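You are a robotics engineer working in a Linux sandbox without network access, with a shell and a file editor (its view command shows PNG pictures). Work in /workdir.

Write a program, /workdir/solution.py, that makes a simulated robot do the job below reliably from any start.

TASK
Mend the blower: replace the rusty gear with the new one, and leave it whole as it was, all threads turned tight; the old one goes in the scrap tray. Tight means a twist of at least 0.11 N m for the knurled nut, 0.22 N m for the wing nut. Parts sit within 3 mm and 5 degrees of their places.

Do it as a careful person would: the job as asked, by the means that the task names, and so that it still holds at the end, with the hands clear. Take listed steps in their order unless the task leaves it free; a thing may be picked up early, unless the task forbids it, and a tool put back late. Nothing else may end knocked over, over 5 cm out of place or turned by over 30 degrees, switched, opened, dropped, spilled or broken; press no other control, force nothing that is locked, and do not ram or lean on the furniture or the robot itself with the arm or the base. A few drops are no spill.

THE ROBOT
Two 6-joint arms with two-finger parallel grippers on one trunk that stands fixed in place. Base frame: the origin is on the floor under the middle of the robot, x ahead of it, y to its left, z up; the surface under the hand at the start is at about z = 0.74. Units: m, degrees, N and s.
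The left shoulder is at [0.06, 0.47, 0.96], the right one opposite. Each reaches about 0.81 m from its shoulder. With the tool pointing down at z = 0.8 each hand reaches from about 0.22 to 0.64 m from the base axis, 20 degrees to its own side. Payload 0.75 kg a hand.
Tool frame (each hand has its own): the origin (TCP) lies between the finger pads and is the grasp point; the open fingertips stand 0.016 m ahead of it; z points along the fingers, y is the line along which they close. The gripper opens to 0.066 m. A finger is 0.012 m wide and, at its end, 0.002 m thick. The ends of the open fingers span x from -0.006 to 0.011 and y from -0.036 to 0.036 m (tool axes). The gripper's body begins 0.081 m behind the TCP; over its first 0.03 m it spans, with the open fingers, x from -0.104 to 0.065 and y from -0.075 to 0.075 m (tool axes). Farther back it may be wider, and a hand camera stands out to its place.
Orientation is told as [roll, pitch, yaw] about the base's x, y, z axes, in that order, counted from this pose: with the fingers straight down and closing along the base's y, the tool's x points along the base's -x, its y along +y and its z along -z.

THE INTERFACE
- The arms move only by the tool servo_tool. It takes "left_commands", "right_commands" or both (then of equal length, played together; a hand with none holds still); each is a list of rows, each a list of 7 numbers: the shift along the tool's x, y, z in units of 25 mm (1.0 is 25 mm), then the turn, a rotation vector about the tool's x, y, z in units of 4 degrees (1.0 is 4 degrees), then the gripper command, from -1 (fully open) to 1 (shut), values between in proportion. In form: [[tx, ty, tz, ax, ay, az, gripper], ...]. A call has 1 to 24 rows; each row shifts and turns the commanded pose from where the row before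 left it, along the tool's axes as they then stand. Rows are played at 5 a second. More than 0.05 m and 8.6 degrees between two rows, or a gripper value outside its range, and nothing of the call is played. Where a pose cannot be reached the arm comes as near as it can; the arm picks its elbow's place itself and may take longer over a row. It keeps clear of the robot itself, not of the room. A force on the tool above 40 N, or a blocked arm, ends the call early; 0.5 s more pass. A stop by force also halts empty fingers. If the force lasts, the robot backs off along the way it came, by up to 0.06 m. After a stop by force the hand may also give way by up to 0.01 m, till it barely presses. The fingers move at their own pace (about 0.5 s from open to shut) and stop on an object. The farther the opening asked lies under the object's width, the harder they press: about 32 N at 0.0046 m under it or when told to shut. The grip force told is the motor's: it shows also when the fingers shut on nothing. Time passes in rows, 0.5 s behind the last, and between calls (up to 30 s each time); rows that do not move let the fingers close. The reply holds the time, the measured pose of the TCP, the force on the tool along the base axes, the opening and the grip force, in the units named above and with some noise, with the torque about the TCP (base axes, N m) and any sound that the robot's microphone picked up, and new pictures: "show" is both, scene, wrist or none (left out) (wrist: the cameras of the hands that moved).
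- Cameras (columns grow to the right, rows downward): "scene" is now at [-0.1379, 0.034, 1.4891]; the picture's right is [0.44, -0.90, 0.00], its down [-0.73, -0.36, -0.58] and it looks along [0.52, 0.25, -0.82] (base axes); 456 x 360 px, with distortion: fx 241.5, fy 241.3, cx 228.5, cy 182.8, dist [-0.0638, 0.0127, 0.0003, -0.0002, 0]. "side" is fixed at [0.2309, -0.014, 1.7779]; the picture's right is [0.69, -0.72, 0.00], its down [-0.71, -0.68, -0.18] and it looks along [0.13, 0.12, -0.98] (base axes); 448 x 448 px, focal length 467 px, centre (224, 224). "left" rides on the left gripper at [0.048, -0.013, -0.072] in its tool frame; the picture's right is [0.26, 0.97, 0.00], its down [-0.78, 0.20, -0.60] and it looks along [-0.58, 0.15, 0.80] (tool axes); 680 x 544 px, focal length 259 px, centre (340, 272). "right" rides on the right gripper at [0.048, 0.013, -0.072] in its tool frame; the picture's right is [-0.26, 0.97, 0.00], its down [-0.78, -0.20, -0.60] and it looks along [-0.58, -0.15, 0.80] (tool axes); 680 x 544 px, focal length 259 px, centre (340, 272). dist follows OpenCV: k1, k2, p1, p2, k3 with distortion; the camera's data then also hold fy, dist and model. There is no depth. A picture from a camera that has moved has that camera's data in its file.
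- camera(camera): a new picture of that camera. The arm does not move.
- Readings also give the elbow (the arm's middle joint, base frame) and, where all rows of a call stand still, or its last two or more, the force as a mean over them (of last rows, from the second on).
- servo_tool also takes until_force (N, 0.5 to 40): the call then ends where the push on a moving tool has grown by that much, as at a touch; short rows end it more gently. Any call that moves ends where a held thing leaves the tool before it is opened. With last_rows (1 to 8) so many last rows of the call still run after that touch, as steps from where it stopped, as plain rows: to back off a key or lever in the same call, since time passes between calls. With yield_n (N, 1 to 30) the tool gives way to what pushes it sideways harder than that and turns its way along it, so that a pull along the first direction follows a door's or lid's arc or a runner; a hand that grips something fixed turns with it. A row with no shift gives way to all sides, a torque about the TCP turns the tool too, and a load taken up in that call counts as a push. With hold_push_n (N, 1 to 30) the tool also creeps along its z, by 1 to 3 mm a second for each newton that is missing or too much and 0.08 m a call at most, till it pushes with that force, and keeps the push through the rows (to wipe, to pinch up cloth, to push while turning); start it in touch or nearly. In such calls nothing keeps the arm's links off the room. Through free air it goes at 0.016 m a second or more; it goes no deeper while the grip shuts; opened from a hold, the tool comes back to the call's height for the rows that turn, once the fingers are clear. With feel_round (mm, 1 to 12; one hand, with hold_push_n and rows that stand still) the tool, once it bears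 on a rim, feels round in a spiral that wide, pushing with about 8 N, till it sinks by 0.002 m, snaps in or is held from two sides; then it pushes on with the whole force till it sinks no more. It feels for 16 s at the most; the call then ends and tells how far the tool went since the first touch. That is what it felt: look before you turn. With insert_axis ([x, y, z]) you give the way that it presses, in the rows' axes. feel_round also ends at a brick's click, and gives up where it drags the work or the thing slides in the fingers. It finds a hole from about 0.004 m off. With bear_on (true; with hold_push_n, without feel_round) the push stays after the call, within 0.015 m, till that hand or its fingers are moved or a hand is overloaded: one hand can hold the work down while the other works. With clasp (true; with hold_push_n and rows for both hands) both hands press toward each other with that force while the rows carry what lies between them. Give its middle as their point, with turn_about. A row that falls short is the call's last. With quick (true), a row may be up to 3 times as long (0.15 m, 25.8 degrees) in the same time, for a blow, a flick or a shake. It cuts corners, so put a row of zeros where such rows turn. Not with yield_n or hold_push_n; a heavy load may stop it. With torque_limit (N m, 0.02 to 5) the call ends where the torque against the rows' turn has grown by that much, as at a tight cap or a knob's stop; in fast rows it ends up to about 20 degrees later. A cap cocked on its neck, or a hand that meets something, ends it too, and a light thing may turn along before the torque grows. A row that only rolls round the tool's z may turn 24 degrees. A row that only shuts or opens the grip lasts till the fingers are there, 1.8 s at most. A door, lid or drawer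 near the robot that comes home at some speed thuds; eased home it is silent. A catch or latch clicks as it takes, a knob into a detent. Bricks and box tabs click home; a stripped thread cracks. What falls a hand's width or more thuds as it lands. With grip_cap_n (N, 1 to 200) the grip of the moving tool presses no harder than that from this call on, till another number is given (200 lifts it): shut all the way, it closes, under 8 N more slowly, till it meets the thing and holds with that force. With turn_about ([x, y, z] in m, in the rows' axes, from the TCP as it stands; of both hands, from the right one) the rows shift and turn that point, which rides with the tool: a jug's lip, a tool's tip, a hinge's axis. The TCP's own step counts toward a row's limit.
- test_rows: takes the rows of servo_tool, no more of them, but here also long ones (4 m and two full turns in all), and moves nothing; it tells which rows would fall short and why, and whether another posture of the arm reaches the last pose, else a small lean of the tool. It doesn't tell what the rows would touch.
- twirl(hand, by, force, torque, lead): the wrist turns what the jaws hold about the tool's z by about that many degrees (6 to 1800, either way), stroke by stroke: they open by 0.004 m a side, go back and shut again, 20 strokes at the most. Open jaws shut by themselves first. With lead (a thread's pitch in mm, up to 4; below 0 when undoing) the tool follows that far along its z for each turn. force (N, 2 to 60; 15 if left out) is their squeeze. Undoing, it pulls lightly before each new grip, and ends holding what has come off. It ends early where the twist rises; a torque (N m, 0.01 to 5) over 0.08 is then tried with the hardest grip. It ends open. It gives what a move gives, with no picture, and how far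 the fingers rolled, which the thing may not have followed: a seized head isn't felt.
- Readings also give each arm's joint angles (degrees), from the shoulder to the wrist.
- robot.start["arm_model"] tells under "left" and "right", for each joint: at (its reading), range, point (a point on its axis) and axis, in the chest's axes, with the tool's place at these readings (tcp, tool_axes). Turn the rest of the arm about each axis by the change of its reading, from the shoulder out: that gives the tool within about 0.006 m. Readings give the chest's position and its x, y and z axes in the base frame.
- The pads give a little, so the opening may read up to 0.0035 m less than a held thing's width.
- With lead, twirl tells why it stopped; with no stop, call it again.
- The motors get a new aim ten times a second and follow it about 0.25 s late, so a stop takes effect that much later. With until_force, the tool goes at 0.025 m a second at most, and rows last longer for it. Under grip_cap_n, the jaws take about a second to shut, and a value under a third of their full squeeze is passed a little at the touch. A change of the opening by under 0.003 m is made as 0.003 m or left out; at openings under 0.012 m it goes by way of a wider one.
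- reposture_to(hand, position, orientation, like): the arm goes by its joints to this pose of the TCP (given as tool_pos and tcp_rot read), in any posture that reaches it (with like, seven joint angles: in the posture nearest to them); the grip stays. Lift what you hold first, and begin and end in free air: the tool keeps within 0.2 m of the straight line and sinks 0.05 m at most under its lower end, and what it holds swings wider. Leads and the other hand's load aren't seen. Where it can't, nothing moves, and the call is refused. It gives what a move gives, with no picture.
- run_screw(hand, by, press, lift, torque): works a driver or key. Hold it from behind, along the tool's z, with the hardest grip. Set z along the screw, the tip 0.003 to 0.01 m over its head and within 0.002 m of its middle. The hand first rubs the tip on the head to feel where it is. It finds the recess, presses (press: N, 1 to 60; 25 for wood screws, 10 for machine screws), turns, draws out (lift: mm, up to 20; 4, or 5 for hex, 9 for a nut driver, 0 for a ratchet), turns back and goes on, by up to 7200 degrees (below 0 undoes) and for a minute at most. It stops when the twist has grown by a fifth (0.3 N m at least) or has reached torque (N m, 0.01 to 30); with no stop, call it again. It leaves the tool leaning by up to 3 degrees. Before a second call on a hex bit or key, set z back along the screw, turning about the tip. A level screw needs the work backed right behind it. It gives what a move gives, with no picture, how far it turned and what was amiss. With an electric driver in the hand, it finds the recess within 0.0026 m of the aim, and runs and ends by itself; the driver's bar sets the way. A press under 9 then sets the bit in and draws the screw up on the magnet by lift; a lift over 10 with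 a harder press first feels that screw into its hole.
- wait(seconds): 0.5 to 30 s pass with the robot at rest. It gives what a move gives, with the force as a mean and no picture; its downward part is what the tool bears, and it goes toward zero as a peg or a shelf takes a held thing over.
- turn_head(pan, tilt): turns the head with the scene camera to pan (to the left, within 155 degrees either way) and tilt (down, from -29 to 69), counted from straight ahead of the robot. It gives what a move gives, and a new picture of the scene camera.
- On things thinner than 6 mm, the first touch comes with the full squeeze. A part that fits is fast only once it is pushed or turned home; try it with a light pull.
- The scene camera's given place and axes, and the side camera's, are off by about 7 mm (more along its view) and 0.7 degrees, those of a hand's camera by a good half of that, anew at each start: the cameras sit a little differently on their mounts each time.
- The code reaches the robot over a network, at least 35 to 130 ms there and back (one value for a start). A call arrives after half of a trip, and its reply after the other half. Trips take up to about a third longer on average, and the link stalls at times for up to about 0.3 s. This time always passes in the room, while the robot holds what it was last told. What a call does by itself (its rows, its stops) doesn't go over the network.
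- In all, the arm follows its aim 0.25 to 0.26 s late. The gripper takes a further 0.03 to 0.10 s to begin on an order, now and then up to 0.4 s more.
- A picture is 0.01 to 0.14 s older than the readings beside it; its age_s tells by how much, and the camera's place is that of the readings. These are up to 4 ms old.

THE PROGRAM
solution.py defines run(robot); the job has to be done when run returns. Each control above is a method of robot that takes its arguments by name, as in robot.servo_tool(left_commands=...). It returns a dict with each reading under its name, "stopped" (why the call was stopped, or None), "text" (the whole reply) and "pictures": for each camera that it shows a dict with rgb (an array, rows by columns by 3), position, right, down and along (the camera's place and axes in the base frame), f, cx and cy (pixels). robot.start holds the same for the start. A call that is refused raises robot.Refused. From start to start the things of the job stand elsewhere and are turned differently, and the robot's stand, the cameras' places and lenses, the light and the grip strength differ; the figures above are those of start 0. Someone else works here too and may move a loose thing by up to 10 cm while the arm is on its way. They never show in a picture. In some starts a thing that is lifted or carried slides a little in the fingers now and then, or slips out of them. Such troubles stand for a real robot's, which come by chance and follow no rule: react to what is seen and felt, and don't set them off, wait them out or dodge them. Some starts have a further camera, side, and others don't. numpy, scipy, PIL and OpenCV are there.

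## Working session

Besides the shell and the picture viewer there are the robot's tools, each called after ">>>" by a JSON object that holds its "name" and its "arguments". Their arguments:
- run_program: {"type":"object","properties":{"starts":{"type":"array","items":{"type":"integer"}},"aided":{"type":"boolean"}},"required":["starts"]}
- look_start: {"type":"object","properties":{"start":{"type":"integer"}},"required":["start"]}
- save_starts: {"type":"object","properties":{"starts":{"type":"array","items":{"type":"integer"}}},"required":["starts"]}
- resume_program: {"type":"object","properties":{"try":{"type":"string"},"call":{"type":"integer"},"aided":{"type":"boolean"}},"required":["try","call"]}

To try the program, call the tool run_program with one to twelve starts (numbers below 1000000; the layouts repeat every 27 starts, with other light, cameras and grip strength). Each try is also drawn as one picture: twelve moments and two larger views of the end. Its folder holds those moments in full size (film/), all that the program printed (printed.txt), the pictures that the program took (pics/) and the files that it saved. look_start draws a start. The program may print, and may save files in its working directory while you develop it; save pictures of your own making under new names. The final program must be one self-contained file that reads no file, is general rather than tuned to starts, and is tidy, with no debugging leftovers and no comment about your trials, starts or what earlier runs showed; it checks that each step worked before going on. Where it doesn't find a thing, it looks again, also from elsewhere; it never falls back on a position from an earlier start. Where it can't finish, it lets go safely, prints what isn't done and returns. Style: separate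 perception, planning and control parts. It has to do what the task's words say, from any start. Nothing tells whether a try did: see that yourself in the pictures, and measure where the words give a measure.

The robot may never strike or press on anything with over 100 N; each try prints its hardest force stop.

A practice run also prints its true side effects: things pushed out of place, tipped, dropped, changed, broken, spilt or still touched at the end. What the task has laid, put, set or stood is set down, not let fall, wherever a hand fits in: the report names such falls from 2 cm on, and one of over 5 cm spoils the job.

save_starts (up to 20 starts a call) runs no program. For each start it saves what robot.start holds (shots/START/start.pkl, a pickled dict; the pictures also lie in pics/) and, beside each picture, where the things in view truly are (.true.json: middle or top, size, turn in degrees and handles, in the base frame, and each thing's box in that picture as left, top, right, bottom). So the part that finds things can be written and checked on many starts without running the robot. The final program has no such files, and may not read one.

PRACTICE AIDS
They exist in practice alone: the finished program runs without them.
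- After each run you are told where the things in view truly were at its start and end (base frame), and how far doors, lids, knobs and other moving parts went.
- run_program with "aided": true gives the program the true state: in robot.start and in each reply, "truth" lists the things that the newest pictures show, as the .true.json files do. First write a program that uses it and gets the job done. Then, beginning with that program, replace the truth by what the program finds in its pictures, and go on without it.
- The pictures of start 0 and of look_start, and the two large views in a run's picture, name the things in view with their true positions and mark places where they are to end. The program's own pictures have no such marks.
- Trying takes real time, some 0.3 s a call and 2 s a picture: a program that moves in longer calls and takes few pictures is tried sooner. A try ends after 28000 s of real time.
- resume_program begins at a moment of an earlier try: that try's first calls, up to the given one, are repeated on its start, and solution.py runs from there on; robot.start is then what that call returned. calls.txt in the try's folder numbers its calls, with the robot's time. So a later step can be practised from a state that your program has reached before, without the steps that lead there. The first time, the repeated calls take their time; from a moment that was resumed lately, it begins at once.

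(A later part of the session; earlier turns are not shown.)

```bash
cd /workdir; cat src/15_parts* src/20_percept*
```

```text
TABLE_TOP = 740.0
POST_X, GEAR_X, FAN_X, STUD_XS, BRIDGE_X = -40.0, 0.5, 39.5, (-86.0, 70.0), -8.0
HANDLE_TOP, POST_TOP, SQUARE_TOP, HUB_TOP, STUD_TOP, PIN_TOP = 178.0, 140.2, 129.6, 118.0, 104.0, 93.0
HOUSING_TOP, WHEEL_HEIGHT, THREAD_PITCH = 50.0, 67.6, 1.25


def finger_outline(opening, length=1.0):
    """The tapering ends of both fingers in the tool's frame; length is the share of the taper to model."""
    shape = Shape()
    for side in (-1, 1):
        mirror, apart = np.array([1, side, 1]), np.array([0, opening / 2, 0])
        tip = (at_height(rectangle(-2.0, 7.9, 0.0, 1.9), FINGERTIP) + apart) * mirror
        root = (np.array([[-19.7, 4.8, -35], [18.4, 5.9, -35], [18.4, 23.4, -35], [-19.7, 23.4, -35]]) + apart) * mirror
        root = tip + (root - tip) * length
        rest = [(x, y, z) for x, z in ((24, -38), (24, -64), (-30, -64), (-21, -38)) for y in (5, 28)]
        shape.solid(np.vstack([tip, root]), 'finger')
        shape.solid(np.vstack([root, (rest + apart) * mirror]), 'unknown')
        shape.loop(tip, 1.0)
        for start, end in zip(tip[::2], root[::2]):
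            shape.line(start, start + 0.8 * (end - start), 1.0)
    return shape


def finger_screen(side):
    """What one finger hides, with a small margin, from its inner face outward."""
    shape, mirror = Shape(), np.array([1, side, 1])
    waist = [(-21, 4.3, -35), (19, 5.2, -35), (19.5, 24.5, -35), (-21, 24.5, -35)]
    root = [(x, y, z) for x, z in ((24, -45), (24, -56), (19.5, -62), (19.5, -80), (-30, -60), (-30, -80))
            for y in (5.5, 27)]
    shape.solid(np.vstack([at_height(rectangle(-2.4, 8.3, -0.2, 2.2), FINGERTIP + 0.3), waist]) * mirror, 'unknown')
    shape.solid(np.vstack([waist, root]) * mirror, 'unknown')
    return shape


def housing_shape():
    shape = Shape()
    shape.lathe([(97, 0), (101, 4), (101, 22), (106, 22), (106, 28), (101, 28), (101, 46), (97, 50)], 'green')
    for centre in ring(88, 8, start=22):
        shape.prism(ring(4.6, 6, centre, 30), 50, 53, 'bolt')
    shape.prism(rectangle(-35, 35, -72, -48), 50, 50.3, 'label')
    shape.solid([(x, 60 + y, 26 + z) for x in (40, 146) for y, z in ring(25, 12)], 'green')
    for x in STUD_XS:
        shape.lathe([(8, 50), (8, 86)], 'iron', (x, 0))
    for x, top in [(POST_X, POST_TOP), (GEAR_X, PIN_TOP), (FAN_X, PIN_TOP)] + [(x, STUD_TOP) for x in STUD_XS]:
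        shape.lathe([(4, 50), (4, top - 1), (3, top)], 'mirror', (x, 0), False)
        shape.hole(3, top, (x, 0), 'steel')
    shape.lathe([(8.5, 50), (8.5, 62)], 'unknown', (POST_X, 0), False)
    shape.lathe([(14, 52), (14, 60)], 'unknown', (FAN_X, 0), False)
    return shape


def gear_shape(material, tipped):
    shape = Shape()
    shape.cog(36, 0, 8, material, tipped)
    shape.lathe([(12, 8), (12, 18)], 'unknown', edges=False)
    shape.lathe([(7.8, 18), (7.8, 33)], material)
    shape.hole(4.3, 33)
    return shape


def wheel_shape(tipped):
    shape = Shape()
    shape.cog(40, 0, 8, 'iron', tipped)
    shape.lathe([(12, 8), (12, 56)], 'iron')
    shape.prism(rectangle(-7.85, 7.85, -7.85, 7.85), 56, WHEEL_HEIGHT, 'steel')
    shape.hole(4.7, WHEEL_HEIGHT)
    return shape


def bridge_shape(tipped):
    shape = Shape()
    shape.prism(rectangle(-92, 92, -19, 19), 0, 8, 'green')
    for x in (POST_X, GEAR_X, FAN_X, *STUD_XS):
        for z in (8, 0.05)[:1 + tipped]:
            shape.hole(12.55 if x == POST_X else 4.55, z, (x - BRIDGE_X, 0))
    return shape


def wing_nut_shape(tipped):
    shape, sides = Shape(), 'steel' if tipped else 'mirror'
    shape.lathe([(9.4, 0), (7.85, 11.7)], sides)
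    shape.hole(7.85, 11.7, material='steel')
    shape.hole(4.35, 11.7)
    ear = np.array([(7.5, 11.2), (13, 22.6), (17.7, 24.2), (21.8, 21.5), (22.4, 16.4), (17.8, 8), (8, 2)])
    for side in (-1, 1):
        faces = np.array([[(side * x, y, z) for x, z in ear] for y in (-1.8, 1.8)])
        shape.solid(faces.reshape(-1, 3), sides)
        shape.solid(faces[:, :5].reshape(-1, 3) * (1, 0.97, 1) + (0, 0, 0.1), 'steel')
        for face in faces:
            for start, end in zip(face, face[1:]):
                shape.line(start, end)
    return shape


def crank_shape(tipped):
    shape = Shape()
    shape.prism(rectangle(-15.8, 15.8, -15.8, 15.8), 0, 11.6, 'iron')
    for z in (11.5, -0.05)[:1 + tipped]:
        shape.prism(rectangle(-8.9, 8.9, -8.9, 8.9), z, z + 0.15, 'hole')
    shape.prism(rectangle(15.8, 88, -7.5, 7.5), 0, 7.8, 'iron')
    shape.lathe([(7.8, 8), (11.5, 38), (10.5, 54), (6, 58)], 'handle', (78.5, 0))
    return shape


def knurled_nut_shape(tipped):
    shape = Shape()
    foot = [(11.7, 0), (11.7, 3), (14.4, 3)] if tipped else [(13.6, 0)]
    shape.lathe(foot + [(15, 3.4), (15, 13), (13.3, 17)], 'brass')
    if tipped:
        shape.hole(4.3, 0.05)
    return shape


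def tray_shape(_):
    shape = Shape()
    shape.prism(rectangle(-70, 70, -50, 50), 0, TRAY_FLOOR, 'red')
    for wall in ((-70, -67, -50, 50), (67, 70, -50, 50), (-70, 70, -50, -47), (-70, 70, 47, 50)):
        shape.prism(rectangle(*wall), TRAY_FLOOR, 28, 'red', edges=False)
    shape.loop(at_height(rectangle(-70, 70, -50, 50), 28), 2.5)
    return shape


def backdrop_shape():
    shape = Shape()
    shape.prism(rectangle(-600, 600, -600, 600), 200, 210, 'hole', edges=False)
    return shape


FINGERTIP, FULL_OPENING, TRAY_FLOOR = 16.0, 66.0, 4.0
FINGER_SCREENS = {side: finger_screen(side) for side in (-1, 1)}
HOUSING, BACKDROP = housing_shape(), backdrop_shape()


# ======================================================================================
# Perception
# ======================================================================================

def tones_of(colours):
    """The two hue figures and the log brightness of colours."""
    logs = np.log(np.asarray(colours, np.float32) + 6.0)
    brightness = np.log(np.mean(colours, axis=-1) + 1.0)
    return np.stack([logs[..., 0] - logs[..., 1], logs[..., 2] - logs[..., 1], brightness], axis=-1)


def table_tones(rgb):
    """How the table top looks in this picture; all other colours are judged against it."""
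    tones = tones_of(cv2.blur(rgb, (5, 5))[::5, ::5]).reshape(-1, 3)
    tones, middle = tones[tones[:, 2] > math.log(35)], np.r_[TABLE_HUE, math.log(100)]
    for radius in (0.14, 0.11, 0.08, 0.06, 0.05):
        near = np.linalg.norm(tones[:, :2] - middle[:2], axis=1) < radius
        if near.sum() > 60:
            middle = np.median(tones[near], axis=0)
    return middle


class Picture:
    """A picture with its lens; points are given in the camera's frame (right, down, along)."""

    def __init__(self, data):
        self.rgb = np.asarray(data['rgb'])[..., :3].astype(np.float32)
        self.focal = np.array([data['f'], data.get('fy', data['f'])], float)
        self.centre = np.array([data['cx'], data['cy']], float) - 0.5
        self.radial = np.asarray(data.get('dist', np.zeros(5)), float)[:2]
        axes = Rotation.from_matrix(np.array([data['right'], data['down'], data['along']], float).T)
        self.told = pose(np.asarray(data['position'], float) * 1000, axes.as_matrix())
        self.table, self.blurred = table_tones(self.rgb), cv2.GaussianBlur(self.rgb, (0, 0), 0.8)
        self.unblank()

    def project(self, points):
        flat = points[..., :2] / np.maximum(points[..., 2:], 1e-3)
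        if self.radial.any():
            square = np.minimum((flat ** 2).sum(axis=-1, keepdims=True), 2.5)
            flat = flat * (1 + self.radial[0] * square + self.radial[1] * square ** 2)
        return flat * self.focal + self.centre

    def rays(self, pixels):
        seen = flat = (np.asarray(pixels, float) - self.centre) / self.focal
        for _ in range(6 if self.radial.any() else 0):
            square = (flat ** 2).sum(axis=-1, keepdims=True)
            flat = seen / (1 + self.radial[0] * square + self.radial[1] * square ** 2)
        return unit(np.concatenate([flat, np.ones_like(flat[..., :1])], axis=-1))

    def inside(self, pixels, margin=0):
        height, width = self.rgb.shape[:2]
        return ((pixels >= margin) & (pixels <= np.array([width, height]) - 1 - margin)).all(axis=-1)

    def sample(self, pixels, image=None):
        """Values of the image at a two-dimensional array of pixels."""
        pixels = pixels.astype(np.float32)
        return cv2.remap(self.rgb if image is None else image, pixels[..., 0], pixels[..., 1],
                         cv2.INTER_LINEAR, borderMode=cv2.BORDER_REPLICATE)

    def likeness(self, colours, material):
        """From 0 to 1: how well colours suit a material. The hue of overexposed ones tells little."""
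        look, tones = LOOKS[material], tones_of(colours) - self.table
        stray = ((tones[..., :2] - look[..., :2]) ** 2).sum(axis=-1) / look[..., 2] ** 2
        stray = stray / np.where(colours.max(axis=-1) > 245, 9, 1)
        excess = tones[..., 2] - np.clip(tones[..., 2], np.log(look[..., 3]), np.log(look[..., 4]))
        return np.exp(-0.5 * (stray + (excess / 0.2) ** 2))

    def blank(self, bodies, least=0.0):
        """Leaves out of later matches the bare table, and what these bodies cover if it has the least likeness to them."""
        height, width = self.rgb.shape[:2]
        grid = np.stack(np.meshgrid(np.arange(2, width, 5), np.arange(2, height, 5)), axis=-1)
        distance, material, _ = cast(bodies, np.zeros(3), self.rays(grid.reshape(-1, 2)))
        self.blanked, self.maps = np.zeros((height, width), bool), {}
        self.bare = self.likeness(self.blurred, MATERIAL['table'])
        for kind in np.unique(material[np.isfinite(distance)]):
            covered = cv2.dilate((material == kind).reshape(grid.shape[:2]).astype(np.uint8), np.ones((3, 3)))
            covered = cv2.resize(covered, (width, height), interpolation=cv2.INTER_NEAREST) > 0
            self.blanked[covered] |= self.likeness(self.blurred[covered], kind) >= least

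    def blank_wide(self, width):
        """Also leaves out whatever else is wider than so many pixels."""
        other = (~self.blanked & (self.bare < 0.25)).astype(np.uint8)
        self.blanked |= cv2.dilate(cv2.erode(cv2.medianBlur(other, 5), np.ones((width, width))), np.ones((width + 8, width + 8))) > 0

    def unblank(self):
        self.blanked, self.bare, self.maps = False, 0.0, {}

    def shows(self, material, points, beyond=0.15):
        """The likeness to a material at the places where points appear; beyond, where they do not."""
        if material not in self.maps:
            self.maps[material] = np.where(self.blanked, beyond, self.likeness(self.blurred, material) * (1 - self.bare))
        pixels = self.project(points)
        inside = self.inside(pixels) & (points[..., 2] > 5)
        column, row = np.moveaxis((pixels * inside[..., None]).round().astype(int), -1, 0)
        return np.where(inside, self.maps[material][row, column], beyond)


EDGE_VARIANCE = 6.0
Edges = namedtuple('Edges', 'index points pixels normals weights sides')

# A fitted pose with its information, the share and the length of the edges that were found, and that share for holes alone.
Fit = namedtuple('Fit', 'pose information support length holes')


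def visible_edges(picture, shape, frame, others):
    """The edges of a shape that should show clearly, with the materials to both sides of each."""
    eye = np.zeros(3)
    points, steps = shape.edges(inverse(frame)[:3, 3])
    ahead = apply(frame, points)
    pixels = picture.project(ahead)
    along = picture.project(apply(frame, points + steps / 2)) - picture.project(apply(frame, points - steps / 2))
    length = np.linalg.norm(along, axis=1)
    index = np.flatnonzero((ahead[:, 2] > 10) & picture.inside(pixels, 4) & (length > 0.15))
    bodies = [(shape, frame)] + list(others)
    distance = cast(bodies, eye, unit(ahead[index]))[0]
    index = index[distance > np.linalg.norm(ahead[index], axis=1) - 0.6]
    normals = unit(along[index])[:, ::-1] * (1, -1)
    across = pixels[index, None] + normals[:, None] * np.array([-3.0, -1.0, 1.0, 3.0])[:, None]
    _, material, facing = cast(bodies, eye, picture.rays(across.reshape(-1, 2)))
    material, facing = material.reshape(-1, 4), facing.reshape(-1, 4, 3)
    change = np.where(material[:, 1:] != material[:, :-1], 1.0,
                      0.4 * ((facing[:, 1:] * facing[:, :-1]).sum(axis=2) < 0.8))
    weights = change[:, 1] * (1 - 0.7 * change[:, 0]) * (1 - 0.7 * change[:, 2]) * np.minimum(length[index], 4)
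    weights[(material == MATERIAL['unknown']).any(axis=1)] = 0
    keep = weights > 0
    index = index[keep]
    return Edges(index, points[index], pixels[index], normals[keep], weights[keep], material[keep, 1:3])


def find_edges(picture, edges, pixels, span):
    """Searches across each edge for the colour step that suits it; gives its offset and a confidence."""
    reach = int(2 * span) + 6
    offsets = np.arange(-reach, reach + 1) * 0.5
    line = pixels[:, None] + edges.normals[:, None] * offsets[:, None]
    aside = (edges.normals[:, ::-1] * (0.8, -0.8))[:, None]
    profile = (picture.sample(line - aside) + picture.sample(line) + picture.sample(line + aside)) / 3
    slope = cv2.filter2D(profile, -1, np.array([[-0.5, -1, -0.9, 0, 0.9, 1, 0.5]], np.float32) / 4.4)
    strength = np.linalg.norm(slope, axis=2)
    middle, before, after = strength[:, 5:-5], strength[:, 4:-6], strength[:, 6:-4]
    low, high = profile[:, 1:-9], profile[:, 9:-1]
    suits = (picture.likeness(low, edges.sides[:, :1]) + 0.1) * (picture.likeness(high, edges.sides[:, 1:]) + 0.1)
    contrast = middle / (4 + 0.06 * (low + high).mean(axis=2))
    score = ((middle >= before) & (middle > after)) * suits * contrast ** 2 / (0.3 + contrast ** 2)
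    best = (score * np.sqrt(contrast) * np.exp(-0.7 * (offsets[5:-5] / span) ** 2)).argmax(axis=1)
    pick = np.arange(len(best)), best
    bend = np.minimum(before[pick] + after[pick] - 2 * middle[pick], -1e-6)
    fine = np.clip(0.5 * (before[pick] - after[pick]) / bend, -0.5, 0.5)
    return offsets[5:-5][best] + 0.5 * fine, np.minimum(score[pick], 1.0)


def edge_slopes(picture, edges, frame):
    """How far each edge moves across itself in the picture for each component of a nudge."""
    ahead = apply(frame, edges.points)
    flat = edges.normals * picture.focal
    shift = np.c_[flat, -(flat * ahead[:, :2]).sum(axis=1) / ahead[:, 2]] / ahead[:, 2:]
    return np.c_[shift, np.radians(np.cross(ahead - frame[:3, 3], shift))]


def fit_shape(picture, shape, frame, prior, others=(), riders=(), spans=(6, 4, 2.5, 2), centre=None):
    """Moves a shape (its pose in the camera's frame) until its edges lie on those of the picture.

    prior is the 6 x 6 information on a nudge away from centre. others hide it, as do riders, which move with it.
    """
    centre = frame if centre is None else centre
    edges = None
    for span in spans:
        if edges is None or np.abs(picture.project(apply(frame, edges.points)) - edges.pixels).max() > 1.5:
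            edges = visible_edges(picture, shape, frame, list(others) + [(s, frame @ f) for s, f in riders])
        if len(edges.index) < 8:
            return Fit(frame, np.zeros((6, 6)), 0.0, 0.0, 0.0)
        seen_at = picture.project(apply(frame, edges.points))
        offsets, confidence = find_edges(picture, edges, seen_at, span)
        for scale in np.array([0.6, 0.4, 0.3, 0.22, 0.22]) * span:
            miss = offsets - ((picture.project(apply(frame, edges.points)) - seen_at) * edges.normals).sum(axis=1)
            weights = edges.weights * confidence / (1 + (miss / scale) ** 2) ** 2 / EDGE_VARIANCE
            slopes = edge_slopes(picture, edges, frame)
            information = slopes.T @ (slopes * weights[:, None])
            pull = slopes.T @ (weights * miss) - prior @ difference(frame, centre)
            frame = nudged(frame, np.linalg.solve(information + prior * (1 + scale ** 2), pull))
    found = edges.weights * (confidence > 0.15) * (np.abs(miss) < 0.9)
    at_hole = (edges.sides == MATERIAL['hole']).any(axis=1)
    return Fit(frame, information, found.sum() / edges.weights.sum(), found.sum(),
               (found[at_hole].sum() + 3) / (edges.weights[at_hole].sum() + 3))


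def square_angle(picture, frame):
    """How far the square on top of the crank wheel is turned against this pose of it; 0 if it does not show clearly."""
    angles = np.arange(-45, 45, 1.5)
    side = np.stack(np.meshgrid(np.arange(6, 9.9, 0.3), np.linspace(-5.5, 5.5, 12), WHEEL_HEIGHT, indexing='ij'), axis=-1)
    points = np.array([apply(frame @ upright(0, 0, 0, angle + quarter), side[:, :, 0])
                       for angle in angles for quarter in (0, 90, 180, 270)])
    lines = np.log(picture.sample(picture.project(points).reshape(-1, 12, 2)).mean(axis=2) + 10).mean(axis=1)
    lines = lines.reshape(len(angles), 4, -1)
    scores = np.abs(lines[..., 2:] - lines[..., :-2]).max(axis=2).sum(axis=1)
    return angles[scores.argmax()] if scores.max() > 2.1 * np.median(scores) else 0.0


def spread(shift, angle, axes=np.eye(3)):
    """The information of independent errors along and about the given axes."""
    sigma = np.r_[np.broadcast_to(shift, 3), np.broadcast_to(angle, 3)]
    both = np.kron(np.eye(2), axes[:3, :3])
    return both @ np.diag(sigma ** -2.0) @ both.T


def stencil(picture, bodies, others, cells=40):
    """Points on the bodies and just round them, each with a material and a weight for or against it."""
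    corners = np.vstack([apply(frame, shape.corners) for shape, frame in bodies])
    pixels = picture.project(corners[corners[:, 2] > 5]) if (corners[:, 2] > 5).any() else np.zeros((1, 2))
    low, high = np.clip([pixels.min(axis=0), pixels.max(axis=0)], 0, picture.rgb.shape[1::-1])
    step = max(math.sqrt(np.prod(high - low)) / cells, 0.7)
    grid = np.stack(np.meshgrid(*[np.arange(a - 3 * step, b + 3 * step, step) for a, b in zip(low, high)]), axis=-1)
    rays = picture.rays(grid.reshape(-1, 2))
    distance, material, _ = cast(bodies, np.zeros(3), rays)
    own = np.isfinite(distance)
    if not own.any():
        return np.zeros((0, 3)), np.zeros(0, int), np.zeros(0)
    gap, nearest = distance_transform_edt(~own.reshape(grid.shape[:2]), return_indices=True)
    nearest = np.ravel_multi_index(nearest, grid.shape[:2]).ravel()
    distance, material = distance[nearest], material[nearest]
    cover, covering, _ = cast(others, np.zeros(3), rays)
    keep = (gap.ravel() < 3.1) & (cover > distance) & (LOOKS[material, 2] < 1) & (own | (covering != material))
    keep &= picture.inside(grid.reshape(-1, 2))
    weights = np.zeros(len(rays))
    for kind in np.unique(material[keep & own]):
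        group = keep & own & (material == kind)
        weights[group] = group.sum() ** -0.5
    weights /= max(weights.sum(), 1e-9)
    weights[keep & ~own] = -0.8 / max((keep & ~own).sum(), 1)
    return rays[keep] * distance[keep, None], material[keep], weights[keep]


def stencil_scores(picture, points, material, weights, shifts):
    """How well a stencil's materials show at each of these shifts of it, up to 1."""
    return sum((picture.shows(kind, points[material == kind] + shifts[:, None]) @ weights[material == kind]
                for kind in np.unique(material)), np.zeros(len(shifts)))


def best_match(picture, bodies, others, frames, shifts, cells=40):
    """Tries the bodies (placed in each frame) at all shifts; gives the best score and its frame."""
    best = (-1.0, frames[0])
    for frame in frames:
        sample = stencil(picture, [(shape, frame @ place) for shape, place in bodies], others, cells)
        if len(sample[0]) < 20:
            continue
        tried = shifts
        if len(shifts) > 300:
            tried = shifts[np.argsort(-stencil_scores(picture, *(column[::7] for column in sample), shifts))[:150]]
        values = stencil_scores(picture, *sample, tried)
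        if values.max() > best[0]:
            best = (float(values.max()), pose(frame[:3, 3] + tried[values.argmax()], frame[:3, :3]))
    return best


def lattice(reach, step):
    """Points at regular steps within the given reach along each axis."""
    axes = [np.arange(-(extent // step), extent // step + 1) * step for extent in reach]
    return np.stack(np.meshgrid(*axes), axis=-1).reshape(-1, len(reach))
```

```bash
cd /workdir; cat src/30_kin* src/35_world*
```

```text
class Chain:
    """An arm's six joints as the robot's model tells them."""

    JOINTS = [0, 1, 3, 4, 5, 6]

    def __init__(self, start, side):
        model, chest = start['arm_model'][side], np.asarray(start['chest position'], float)
        self.zero = np.array(model['at'], float)[self.JOINTS]
        self.limits = np.array(model['range'], float)[self.JOINTS]
        self.points = (np.array(model['point'], float)[self.JOINTS] + chest) * 1000
        self.axes = unit(np.array(model['axis'], float)[self.JOINTS])
        self.tool = pose((np.asarray(model['tcp']) + chest) * 1000,
                         Rotation.from_matrix(np.array(model['tool_axes']).T).as_matrix())
        self.shoulder, self.roll_sign = self.points[1], np.sign(self.axes[5] @ self.tool[:3, 2])
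        self.points[5], self.axes[5] = self.tool[:3, 3], self.roll_sign * self.tool[:3, 2]
        self.crosses = np.array([np.cross(np.eye(3), axis) for axis in self.axes])
        self.wrist = apply(inverse(self.tool), self.points[4])
        self.span = norm(self.points[2] - self.shoulder) + norm(self.points[4] - self.points[2])

    def motion(self, joints, tip=np.eye(4)):
        """The pose of the tool (or of a tip that rides on it), and the nudge that a degree of each joint gives it."""
        frame, axes, points = np.eye(4), [], []
        for axis, point, cross, angle in zip(self.axes, self.points, self.crosses, np.radians(joints - self.zero)):
            axes.append(frame[:3, :3] @ axis)
            points.append(apply(frame, point))
            rotation = np.eye(3) + math.sin(angle) * cross + (1 - math.cos(angle)) * cross @ cross
            frame = frame @ pose(point - rotation @ point, rotation)
        frame = frame @ self.tool @ tip
        return frame, np.vstack([np.radians(np.cross(axes, frame[:3, 3] - points)).T, np.transpose(axes)])

    def forward(self, joints):
        return self.motion(joints)[0]

    def guess(self, tool):
        """Joint angles from which the search for a pose ends in the usual posture."""
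        return np.array([self.axes[0, 2] * self.bearing(tool[:3, 3]), 20, 80, 0, 60, -self.roll_sign * self.swivel(tool)])

    def solve(self, target, seed):
        joints = np.array(seed, float)
        for _ in range(40):
            frame, slopes = self.motion(joints)
            step = np.linalg.solve(slopes.T @ slopes + 1e-4 * np.eye(6), slopes.T @ difference(target, frame))
            joints += step * min(1.0, 15 / max(np.abs(step).max(), 1e-9))
            if np.abs(step).max() < 1e-3:
                break
        return joints

    def bearing(self, points):
        offset = np.asarray(points)[..., :2] - self.shoulder[:2]
        return np.degrees(np.arctan2(offset[..., 1], offset[..., 0]))

    def distance(self, points):
        return np.linalg.norm(np.asarray(points)[..., :2] - self.shoulder[:2], axis=-1)

    def swivel(self, tool):
        """About how far the wrist is rolled at this pose, counter-clockwise from above."""
        return wrap(heading_of(tool) - self.bearing(tool[:3, 3]))

    def strain(self, tool):
        """How awkward a leaning pose is, with the rise from it; infinite if it is beyond the joints."""
        strain = 0.0
        for frame in (tool, raised(tool, TABLE_TOP + 230 - tool[2, 3])):
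            if norm(apply(frame, self.wrist) - self.shoulder) > self.span - 16:
                return math.inf
            joints = self.solve(frame, self.guess(frame))
            if (np.abs(joints - self.limits.mean(axis=1)) > np.ptp(self.limits, axis=1) / 2 - 7).any() \
                    or joints[4] < 15 or abs(joints[3]) > 80:
                return math.inf
            strain = max(strain, (30 - joints[4]) / 2, (abs(joints[3]) - 55) / 4)
        return strain

    def reachable(self, tool, tip=np.eye(4)):
        """The pose, leaned about its tip as little as keeps the elbow a little bent."""
        axis = unit(np.cross(tool[:3, 3] - self.shoulder, UP))
        for angle in np.arange(0, 50, 0.2):
            leaning = nudged(tool @ tip, np.r_[0, 0, 0, axis * angle]) @ inverse(tip)
            if norm(apply(leaning, self.wrist) - self.shoulder) <= self.span - 16:
                break
        return leaning


class Calibration:
    """Learns from sightings of the housing where an arm's tool and camera truly are (a Kalman filter)."""

    OFFSET, SAG, LOCAL, MOUNT, HOUSING = slice(0, 6), slice(6, 8), slice(8, 14), slice(14, 20), slice(20, 26)
    LOCAL_SPREAD = np.array([0.1, 0.12, 0.15, 0.25, 0.25, 0.25])

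    def __init__(self, chain, mount, housing):
        self.chain, self.told_mount, self.first_housing = chain, mount, housing
        self.state, self.last_joints = np.zeros(26), None
        self.covariance = np.diag(np.r_[1.5, 1.5, 1.5, 4, 3, 3, 0.7, 0.7, self.LOCAL_SPREAD,
                                        4, 4, 4, 0.4, 0.4, 0.4, 30, 30, 1, 0.02, 0.02, 8] ** 2)

    @property
    def mount(self):
        return nudged(self.told_mount, self.state[self.MOUNT])

    @property
    def housing(self):
        return nudged(self.first_housing, self.state[self.HOUSING])

    def offsets(self, joints, state=None):
        state = self.state if state is None else state
        upper, fore = math.sin(math.radians(joints[1] + 11)), math.cos(math.radians(joints[1] + joints[2] - 90))
        offsets = state[self.OFFSET] + state[self.LOCAL]
        offsets[1:3] += state[self.SAG] * (0.6 * upper + 0.5 * fore - 0.7, fore - 1.0)
        return offsets

    def tool(self, joints, state=None):
        return self.chain.forward(joints + self.offsets(joints, state))

    def joints_for(self, tool, seed):
        true_joints = self.chain.solve(tool, seed + self.offsets(seed))
        return true_joints - self.offsets(true_joints - self.offsets(seed))

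    def housing_in_camera(self, joints, state):
        camera = self.tool(joints, state) @ nudged(self.told_mount, state[self.MOUNT])
        return inverse(camera) @ nudged(self.first_housing, state[self.HOUSING])

    def slopes(self, predict, state):
        here = predict(state)
        return here, np.array([difference(predict(state + step), here) for step in np.eye(26) * 0.01]).T * 100

    def moved_to(self, joints):
        """Forgets the errors that belong to the posture just left."""
        if self.last_joints is not None:
            kept = np.ones(26)
            kept[self.LOCAL] = math.exp(-norm((joints - self.last_joints) / (25, 25, 40, 30, 30, 120)) - 0.03)
            self.state *= kept
            self.covariance *= np.outer(kept, kept)
            self.covariance[self.LOCAL, self.LOCAL] += np.diag(self.LOCAL_SPREAD ** 2 * (1 - kept[self.LOCAL] ** 2))
        self.last_joints = joints

    def doubted(self, doubt):
        """The covariance if the housing may have slid by so many millimetres."""
        return self.covariance + np.diag(np.r_[np.zeros(20), doubt, doubt, 0, 0, 0, doubt / 2] ** 2)

    def expect_housing(self, joints, doubt):
        """Where the housing should appear from these joint readings, and the covariance of that."""
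        expected, slopes = self.slopes(lambda state: self.housing_in_camera(joints, state), self.state)
        return expected, slopes @ self.doubted(doubt) @ slopes.T

    def update(self, predict, fit):
        state, prior = self.state, np.linalg.inv(self.covariance)
        for _ in range(3):
            expected, slopes = self.slopes(predict, state)
            information = prior + slopes.T @ fit.information @ slopes
            pull = slopes.T @ fit.information @ difference(fit.pose, expected) - prior @ (state - self.state)
            state = state + np.linalg.solve(information, pull)
        self.state, self.covariance = state, np.linalg.inv(information)

    def saw_housing(self, joints, fit, doubt):
        self.covariance = self.doubted(doubt)
        self.update(lambda state: self.housing_in_camera(joints, state), fit)

    def saw_fingers(self, fit):
        self.update(lambda state: inverse(nudged(self.told_mount, state[self.MOUNT])), fit)


# How high on a part's axis the tool's origin goes, the opening that holds it, and the opening to come with.
Grip = namedtuple('Grip', 'z width gap')

# A place at which a fallen part can be pinched: a point in it, the line along which the jaws close, and the opening.
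Hold = namedtuple('Hold', 'point line width')


class Part:
    """A thing of the job. Its place is in the tool's frame while held, in the housing's while mounted,
    and else in the base frame; None until it has been seen. Its gates are the heights at which it meets a
    pin on its way down to its seat, and it looks the same after a turn by its period (0: by any angle).
    A nut has the twist (N m) that counts as tight, and the angle by which it has been unwound.
    A part is tipped while it may lie in another way than upright; its rests are the turns that lead to such ways."""

    def __init__(self, name, shape, grip=None, seat=None, gates=(), period=0, teeth=0, tight=0.0, rests=(), holds=()):
        self.name, self.shapes, self.grip, self.seat, self.gates = name, [shape(False), shape(True)], grip, seat, gates
        self.period, self.teeth, self.tight, self.rests, self.holds = period, teeth, tight, [(0, 0, 0), *rests], holds
        self.place, self.mounted, self.holder, self.tipped = seat, seat is not None, None, False
        self.unwound, self.width = 0.0, 0.0
        self.radius = np.linalg.norm(self.shape.corners[:, :2], axis=1).max()
        self.middle = (self.shape.corners.min(axis=0) + self.shape.corners.max(axis=0)) / 2

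    @property
    def shape(self):
        return self.shapes[int(self.tipped)]

    def frame(self, calibration):
        """Its pose in the base frame."""
        if self.holder:
            return self.holder.tool @ self.place
        return calibration.housing @ self.place if self.mounted else self.place

    def resting(self, rotation):
        """Its pose, so turned, on level ground with its middle over the origin."""
        return pose((*-(rotation @ self.middle)[:2], -(self.shape.corners @ rotation[2]).min()), rotation)

    def lying(self, point, step):
        """For each way in which it may rest, its poses at a point of the ground, at turns so far apart."""
        for rest in self.rests if self.tipped else self.rests[:1]:
            period = 360 if rest[0] % 180 or rest[1] else self.period if self.period > 90 else 1
            yield [upright(*point, yaw) @ self.resting(turn(rest))
                   for yaw in range(0, period, step * (1 if self.period >= 180 and not self.tight else 2))]


def job_parts():
    along_x, along_y, along_z = np.eye(3)
    gear = dict(grip=Grip(38, 15, 30), seat=upright(GEAR_X, 0, 52), gates=[PIN_TOP], teeth=36,
                rests=[(16, 0, 0), (105, 0, 0), (127, 0, 0), (180, 0, 0)],
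                holds=[Hold((0, 0, 27), along_y, 15), Hold((0, 0, 4), along_y, 56.5)])
    parts = {
        'knurl': Part('knurled nut', knurled_nut_shape, Grip(19, 28.7, 42), upright(POST_X, 0, 131), [POST_TOP],
                      tight=0.11, rests=[(90, 0, 0), (180, 0, 0)], holds=[Hold((0, 0, 8.5), along_y, 29)]),
        'crank': Part('crank', crank_shape, Grip(18, 31.4, 42), upright(POST_X, 0, HUB_TOP, -90), [POST_TOP, SQUARE_TOP],
                      360, rests=[(87, 0, 0), (-87, 0, 0), (0, 206, 0)],
                      holds=[Hold((0, 0, 7), along_y, 31.4), Hold((78.5, 0, 42), along_x, 22), Hold((78.5, 0, 42), along_y, 22),
                             Hold((35, 0, 4), along_y, 15), Hold((35, 0, 4), along_z, 7.8)]),
        'bridge': Part('gear bridge', bridge_shape, Grip(17.3, 37.4, 54), upright(BRIDGE_X, 0, 86),
                       [POST_TOP, SQUARE_TOP, HUB_TOP, STUD_TOP, PIN_TOP], 360,
                       rests=[(90, 0, 0), (0, 16, 0), (0, -16, 0)],
                       holds=[Hold((x, 0, 4), line, width) for x in (0, -20, 20, -45, 45)
                              for line, width in ((along_y, 37.4), (along_z, 8))]),
        'wheel': Part('crank wheel', wheel_shape, Grip(62, 23.4, 40), upright(POST_X, 0, 62), [POST_TOP], 90, 40,
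                      rests=[(14, 0, 0), (108, 0, 0), (180, 0, 0)],
                      holds=[Hold((0, 0, 50), along_y, 23.4), Hold((0, 0, 32), along_y, 23.4)]),
        'rusty': Part('rusty gear', partial(gear_shape, 'rust'), **gear),
        'new': Part('new gear', partial(gear_shape, 'brass'), **gear),
        'tray': Part('scrap tray', tray_shape, period=180),
    }
    for key, x in zip(('inner', 'outer'), STUD_XS):
        parts[key] = Part(f'{key} wing nut', wing_nut_shape, Grip(19.5, 16.7, 30), upright(x, 0, 94), [STUD_TOP], 180,
                          tight=0.22, rests=[(16, 0, 0), (101, 0, 0), (114, 0, 0)],
                          holds=[Hold((0, 0, 8), along_y, 16.7), Hold((0, 0, 18.5), along_x, 44)])
    parts['new'].place, parts['new'].mounted = None, False
    return parts


class View:
    """A hand camera's picture, with the poses (in the camera's frame) at which things should appear."""

    def __init__(self, arm, picture, parts):
        self.arm, self.picture, self.parts = arm, picture, parts
        self.joints, self.opening, self.calibration = arm.joints, arm.opening, arm.calibration

    @property
    def tool(self):
        return inverse(self.calibration.mount)

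    @property
    def base(self):
        return self.tool @ inverse(self.calibration.tool(self.joints))

    @property
    def housing(self):
        return self.base @ self.calibration.housing

    def carrier(self, part):
        return self.tool if part.holder else self.housing if part.mounted else self.base

    def carried(self):
        fingers = [(FINGER_SCREENS[side], self.tool @ pose((0, side * self.opening / 2, 0))) for side in (-1, 1)]
        return fingers + [(part.shape, self.tool @ part.place) for part in self.parts if part.holder is self.arm]

    def around(self, but=None):
        """Everything that is known, but for one part."""
        resting = [(part.shape, self.carrier(part) @ part.place) for part in self.parts
                   if not part.holder and part.place is not None]
        return [(shape, frame) for shape, frame in [(HOUSING, self.housing)] + resting + self.carried()
                if but is None or shape is not but.shape]

    def sight_fingers(self):
        """Learns how the camera sits on the gripper."""
        told = inverse(self.calibration.told_mount)
        _, guess = best_match(self.picture, [(finger_outline(self.opening, 0.35), np.eye(4))], [], [told],
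                              lattice((12, 12, 14), 1), 70)
        fit = fit_shape(self.picture, finger_outline(self.opening), guess, spread(4, 0.3),
                        [(BACKDROP, np.eye(4))], centre=told)
        if fit.support > 0.85:
            self.calibration.saw_fingers(fit)
        return fit.support > 0.85

    def fit_housing(self, doubt):
        expected, covariance = self.calibration.expect_housing(self.joints, doubt)
        riders = [(part.shape, part.place) for part in self.parts if part.mounted]
        guess, error = expected, math.sqrt(np.trace(covariance[:3, :3]))
        if error > 8:
            swing, reach = (48, (130, 130, 0)) if doubt > 30 else (16, (60, 60, 24))
            _, guess = best_match(self.picture, [(HOUSING, np.eye(4))] + riders, self.carried(),
                                  [expected @ upright(0, 0, 0, yaw) for yaw in range(-swing, swing + 1, 4)],
                                  lattice(reach, 3) @ expected[:3, :3].T)
        spans = (8, 6, 4, 3, 2.5, 2) if error > 2 else (4, 2.5, 2)
        return fit_shape(self.picture, HOUSING, guess, np.linalg.inv(4 * covariance), self.carried(), riders,
                         spans, expected)

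    def sight_housing(self):
        """Learns from the housing's edges where it and the camera are, allowing that it may have been moved."""
        self.calibration.moved_to(self.joints)
        best, best_doubt = None, None
        for doubt in (0.1, 3, 15, 50):
            fit = self.fit_housing(doubt)
            if best is None or fit.support > best.support + 0.06:
                best, best_doubt = fit, doubt
            if best.support > 0.76:
                break
        if best.support > 0.62:
            self.calibration.saw_housing(self.joints, best, best_doubt)
        return best.support > 0.62

    def fit_part(self, part, guess, prior):
        others = self.around(part) + [(BACKDROP, np.eye(4))] * bool(part.holder)
        phases = np.array([0, -120, 120]) / part.teeth if part.teeth else [0]
        return max((fit_shape(self.picture, part.shape, guess @ upright(0, 0, 0, phase), prior, others, spans=(5, 3, 2, 2))
                    for phase in phases), key=lambda fit: fit.length)

    def match(self, part, frames, shifts):
        return best_match(self.picture, [(part.shape, np.eye(4))], self.around(part), frames, shifts)

    def best_fit(self, part, guesses, shift, angle):
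        """Fits a part from each guess, with shift and angle as the errors to expect. If the best fit is good, the
        part takes its place. Gives the share of the edges that were found then, and else 0."""
        fit = max((self.fit_part(part, guess, spread(shift, angle, guess)) for guess in guesses),
                  key=lambda fit: fit.length * fit.support)
        colour = self.match(part, [fit.pose], np.zeros((1, 3)))[0]
        if fit.length < 25 or min(fit.support, colour) < 0.25 or fit.support + colour < 0.85:
            return 0.0
        part.place = inverse(self.carrier(part)) @ fit.pose
        if part.period == 90 and not part.holder:
            pitch = 360 / part.teeth
            part.place = part.place @ upright(0, 0, 0, pitch * round(square_angle(self.picture, fit.pose) / pitch))
        return fit.support

    def guesses(self, part, reach, turns):
        """Where a part should appear, and where its colours match best within reach and at the turns (in its own axes)."""
        guesses = [self.carrier(part) @ part.place]
        if any(reach) or len(turns) > 1:
            pivot = pose((0, 0, part.grip.z - 10)) if part.grip else np.eye(4)
            frames = [guesses[0] @ pivot @ pose(rotation=turn(vector)) @ inverse(pivot) for vector in turns]
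            matched = self.match(part, frames, lattice(reach, max(1.0, max(reach) / 16)) @ guesses[0][:3, :3].T)[1]
            guesses += [matched @ pose(slide) for slide in lattice((reach[0] * (part.period == 360), 0, 0), 4)]
        return guesses

    def sight(self, part, shift, angle, reach=(0, 0, 0), turns=((0, 0, 0),)):
        return self.best_fit(part, self.guesses(part, reach, turns), shift, angle)

    def sight_held(self, part):
        """Learns how a part sits in the fingers, also after it has slid or swung."""
        place, pads, usual = part.place, pose((3, 0, 12)), 0.5 if part.teeth else 0.7
        if self.sight(part, 1.5, 2.5) > usual:
            return True
        part.place = place
        guesses = [self.tool @ pads @ pose((slide, 0, 0), turn((0, angle, 0))) @ inverse(pads) @ place
                   for angle in range(-28, 29, 4) for slide in (0, -4, 4)]
        spins = [(0, 0, angle) for angle in range(-40, 41, 5) if part.period == 180]
        guesses += self.guesses(part, (8, 8, 8), [place[1, :3] * angle for angle in range(-60, 61, 5)] + spins)
        if self.best_fit(part, guesses, 1.5, 2.5) > usual - 0.25:
            return True
        part.place = place
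        return False

    def sight_loose(self, part, reach=14):
        turns = [(0, 0, angle) for angle in (range(-12, 13, 3) if part.period > 90 else [0])]
        found = self.sight(part, (2, 2, 2.5), (0.6, 0.6, 4), (reach, reach, 4), turns)
        if found:
            part.place = upright(*part.place[:3, 3], yaw_of(part.place))
        return found

    def search(self, part, centre, reach, allowed):
        """Looks all over the ground round a place, where that is allowed (a test on points). The part takes the
        best match's place if that is good."""
        base, centre = self.base, np.r_[centre[:2], TABLE_TOP]
        points = centre + lattice((reach, reach, 0), np.clip(part.radius / 7, 3, 5))
        points[:, 2] = ground(points, self.calibration.housing)
        points = points[allowed(points)]
        if not len(points):
            return False
        self.picture.blank(self.around(part), 0.25 * part.tipped)
        breadth, height = np.median(np.ptp(part.shape.corners, axis=0)) + 25, inverse(base)[2, 3] - TABLE_TOP - HOUSING_TOP
        self.picture.blank_wide(int(self.picture.focal[0] * breadth / height))
        score, frame = best_match(self.picture, [(part.shape, np.eye(4))], [],
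                                  [base @ frame for frames in part.lying(centre, 15) for frame in frames],
                                  (points - centre) @ base[:3, :3].T, 30)
        self.picture.unblank()
        if score > 0.3:
            part.place = inverse(base) @ frame
        return score > 0.3


def ground(points, housing):
    """The height of what lies under points: the blower's housing or the table."""
    return TABLE_TOP + HOUSING_TOP * (np.linalg.norm(points[..., :2] - housing[:2, 3], axis=-1) < 103)


class Recogniser:
    """Makes out from two views how a tipped part lies. A match is a score with a pose in the base frame."""

    def __init__(self, views, part):
        self.part, self.views = part, [(view, view.base) for view in views]
        for view in views:
            view.picture.blank(view.around(part), 0.25)

    def match(self, frame, shifts):
        scores = np.mean([stencil_scores(view.picture, *stencil(view.picture, [(self.part.shape, base @ frame)], view.carried(), 26),
                                         shifts @ base[:3, :3].T) for view, base in self.views], axis=0)
        return scores.max(), pose(frame[:3, 3] + shifts[scores.argmax()], frame[:3, :3])

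    def rough_matches(self, point):
        """The best match for each way of resting, and the best one that is turned well away from it."""
        reach = 28 if self.part.period == 360 else 18
        shifts = np.vstack([lattice((reach, reach, 0), reach / 6) + UP * height for height in (0, 9, 18)])
        for frames in self.part.lying(point, 10):
            matches = sorted((self.match(frame, shifts) for frame in frames), key=lambda match: -match[0])
            yield matches[0]
            yield from [match for match in matches if abs(difference(match[1], matches[0][1])[5]) > 60][:1]

    def tumble(self, match):
        """Turns the part this way and that while its colours match better."""
        middle, shifts = pose(self.part.middle), lattice((3, 3, 3), 1.5)
        for angle in (14, 10, 6):
            for axis in np.eye(6)[3:]:
                frames = [nudged(match[1] @ middle, axis * sense * angle) @ inverse(middle) for sense in (-1, 1)]
                match = max([match] + [self.match(frame, shifts) for frame in frames], key=lambda other: other[0])
        return match

    def fit(self, frame):
        """Fits the edges in each view in turn. Gives a score, the pose, and whether both edges and colours bear it out."""
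        covariance, fits = np.linalg.inv(spread(3, 8)), []
        for view, base in 2 * self.views:
            both, guess = np.kron(np.eye(2), base[:3, :3]), base @ frame
            prior = np.linalg.inv(both @ covariance @ both.T)
            if len(fits) < 2:
                guess = fit_shape(view.picture, self.part.shape, guess, prior, view.around(self.part), spans=(7, 5, 4)).pose
            fits.append(view.fit_part(self.part, guess, prior))
            frame = inverse(base) @ fits[-1].pose
            covariance = both.T @ np.linalg.inv(fits[-1].information + 0.3 * prior) @ both + np.eye(6)
        support, length, holes = np.mean([(fit.support, fit.length, fit.holes) for fit in fits[2:]], axis=0)
        colour = self.match(frame, lattice((1, 1, 1), 1))[0]
        return support * math.sqrt(length) * colour * (1 + holes), frame, min(support, colour) > 0.3

    def recognise(self, point):
        """If the part is made out near this point of the ground, it takes that place, and is no longer tipped if it stands."""
        matches = list(self.rough_matches(point))
        least = 0.6 * max(score for score, _ in matches)
        matches = [self.match(frame, lattice((3, 3, 4.5), 1.5)) for score, frame in matches if score >= least]
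        fits = [self.fit(frame) for match in matches for _, frame in (match, self.tumble(match))]
        _, frame, good = max(fits, key=lambda fit: fit[0], default=(0, None, False))
        if not good:
            return False
        self.part.tipped = tilt_of(frame) > 10 or frame[2, 3] > TABLE_TOP + 6
        self.part.place = frame if self.part.tipped else upright(*frame[:3, 3], yaw_of(frame))
        return True


def spot(picture, bodies, period, step, known=()):
    """A rough pose on the table of these bodies, from the head camera, apart from known ones; None if not seen."""
    camera = inverse(picture.told)
    picture.blank([(shape, camera @ frame) for shape, frame in known])
    frames = [camera @ upright(420, 0, TABLE_TOP, yaw) for yaw in range(0, period or 1, 12)]
    score, frame = best_match(picture, bodies, [], frames, lattice((250, 650, 0), step) @ camera[:3, :3].T)
    return picture.told @ frame if score > 0.3 else None


class TableMap:
    """Where the table has been seen to be bare, and where the standing leaflet covers it."""

    STEP, CORNER = 10.0, np.array([150.0, -800.0])

    def __init__(self):
        self.bare, self.leaflet = np.zeros((2, 70, 161), bool)
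        self.points = at_height(np.argwhere(~self.bare) * self.STEP + self.CORNER, TABLE_TOP)

    def update(self, view):
        ahead = apply(view.base, self.points)
        pixels = view.picture.project(ahead)
        seen = (ahead[:, 2] > 20) & view.picture.inside(pixels, 3) & (pixels[:, 1] < 0.75 * len(view.picture.rgb))
        seen[seen] = np.isinf(cast(view.around(), np.zeros(3), unit(ahead[seen]))[0])
        seen = cv2.erode(seen.reshape(self.bare.shape).astype(np.uint8), np.ones((3, 3))) > 0
        for cells, material, least in ((self.bare, 'table', 0.25), (self.leaflet, 'paper', 0.6)):
            likeness = view.picture.shows(MATERIAL[material], ahead).reshape(cells.shape).astype(np.float32)
            cells[seen] = cv2.medianBlur(likeness, 3)[seen] > least

    def leaflet_points(self):
        return np.vstack([self.points[self.leaflet.ravel()] + UP * height for height in (80, 160)])

    def cells(self, points):
        index = ((points[..., :2] - self.CORNER) / self.STEP).round().astype(int)
        return tuple(np.moveaxis(np.clip(index, 0, np.array(self.bare.shape) - 1), -1, 0))

    def distance(self, points):
        """How far points are from where the table has been seen to be bare."""
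        return distance_transform_edt(~self.bare)[self.cells(points)] * self.STEP

    def room(self, obstacles):
        """For each cell, the distance to the nearest obstacle point or unknown ground."""
        free = np.pad(self.bare[1:-1, 1:-1], 1)
        free[self.cells(obstacles)] = False
        return distance_transform_edt(free) * self.STEP
```

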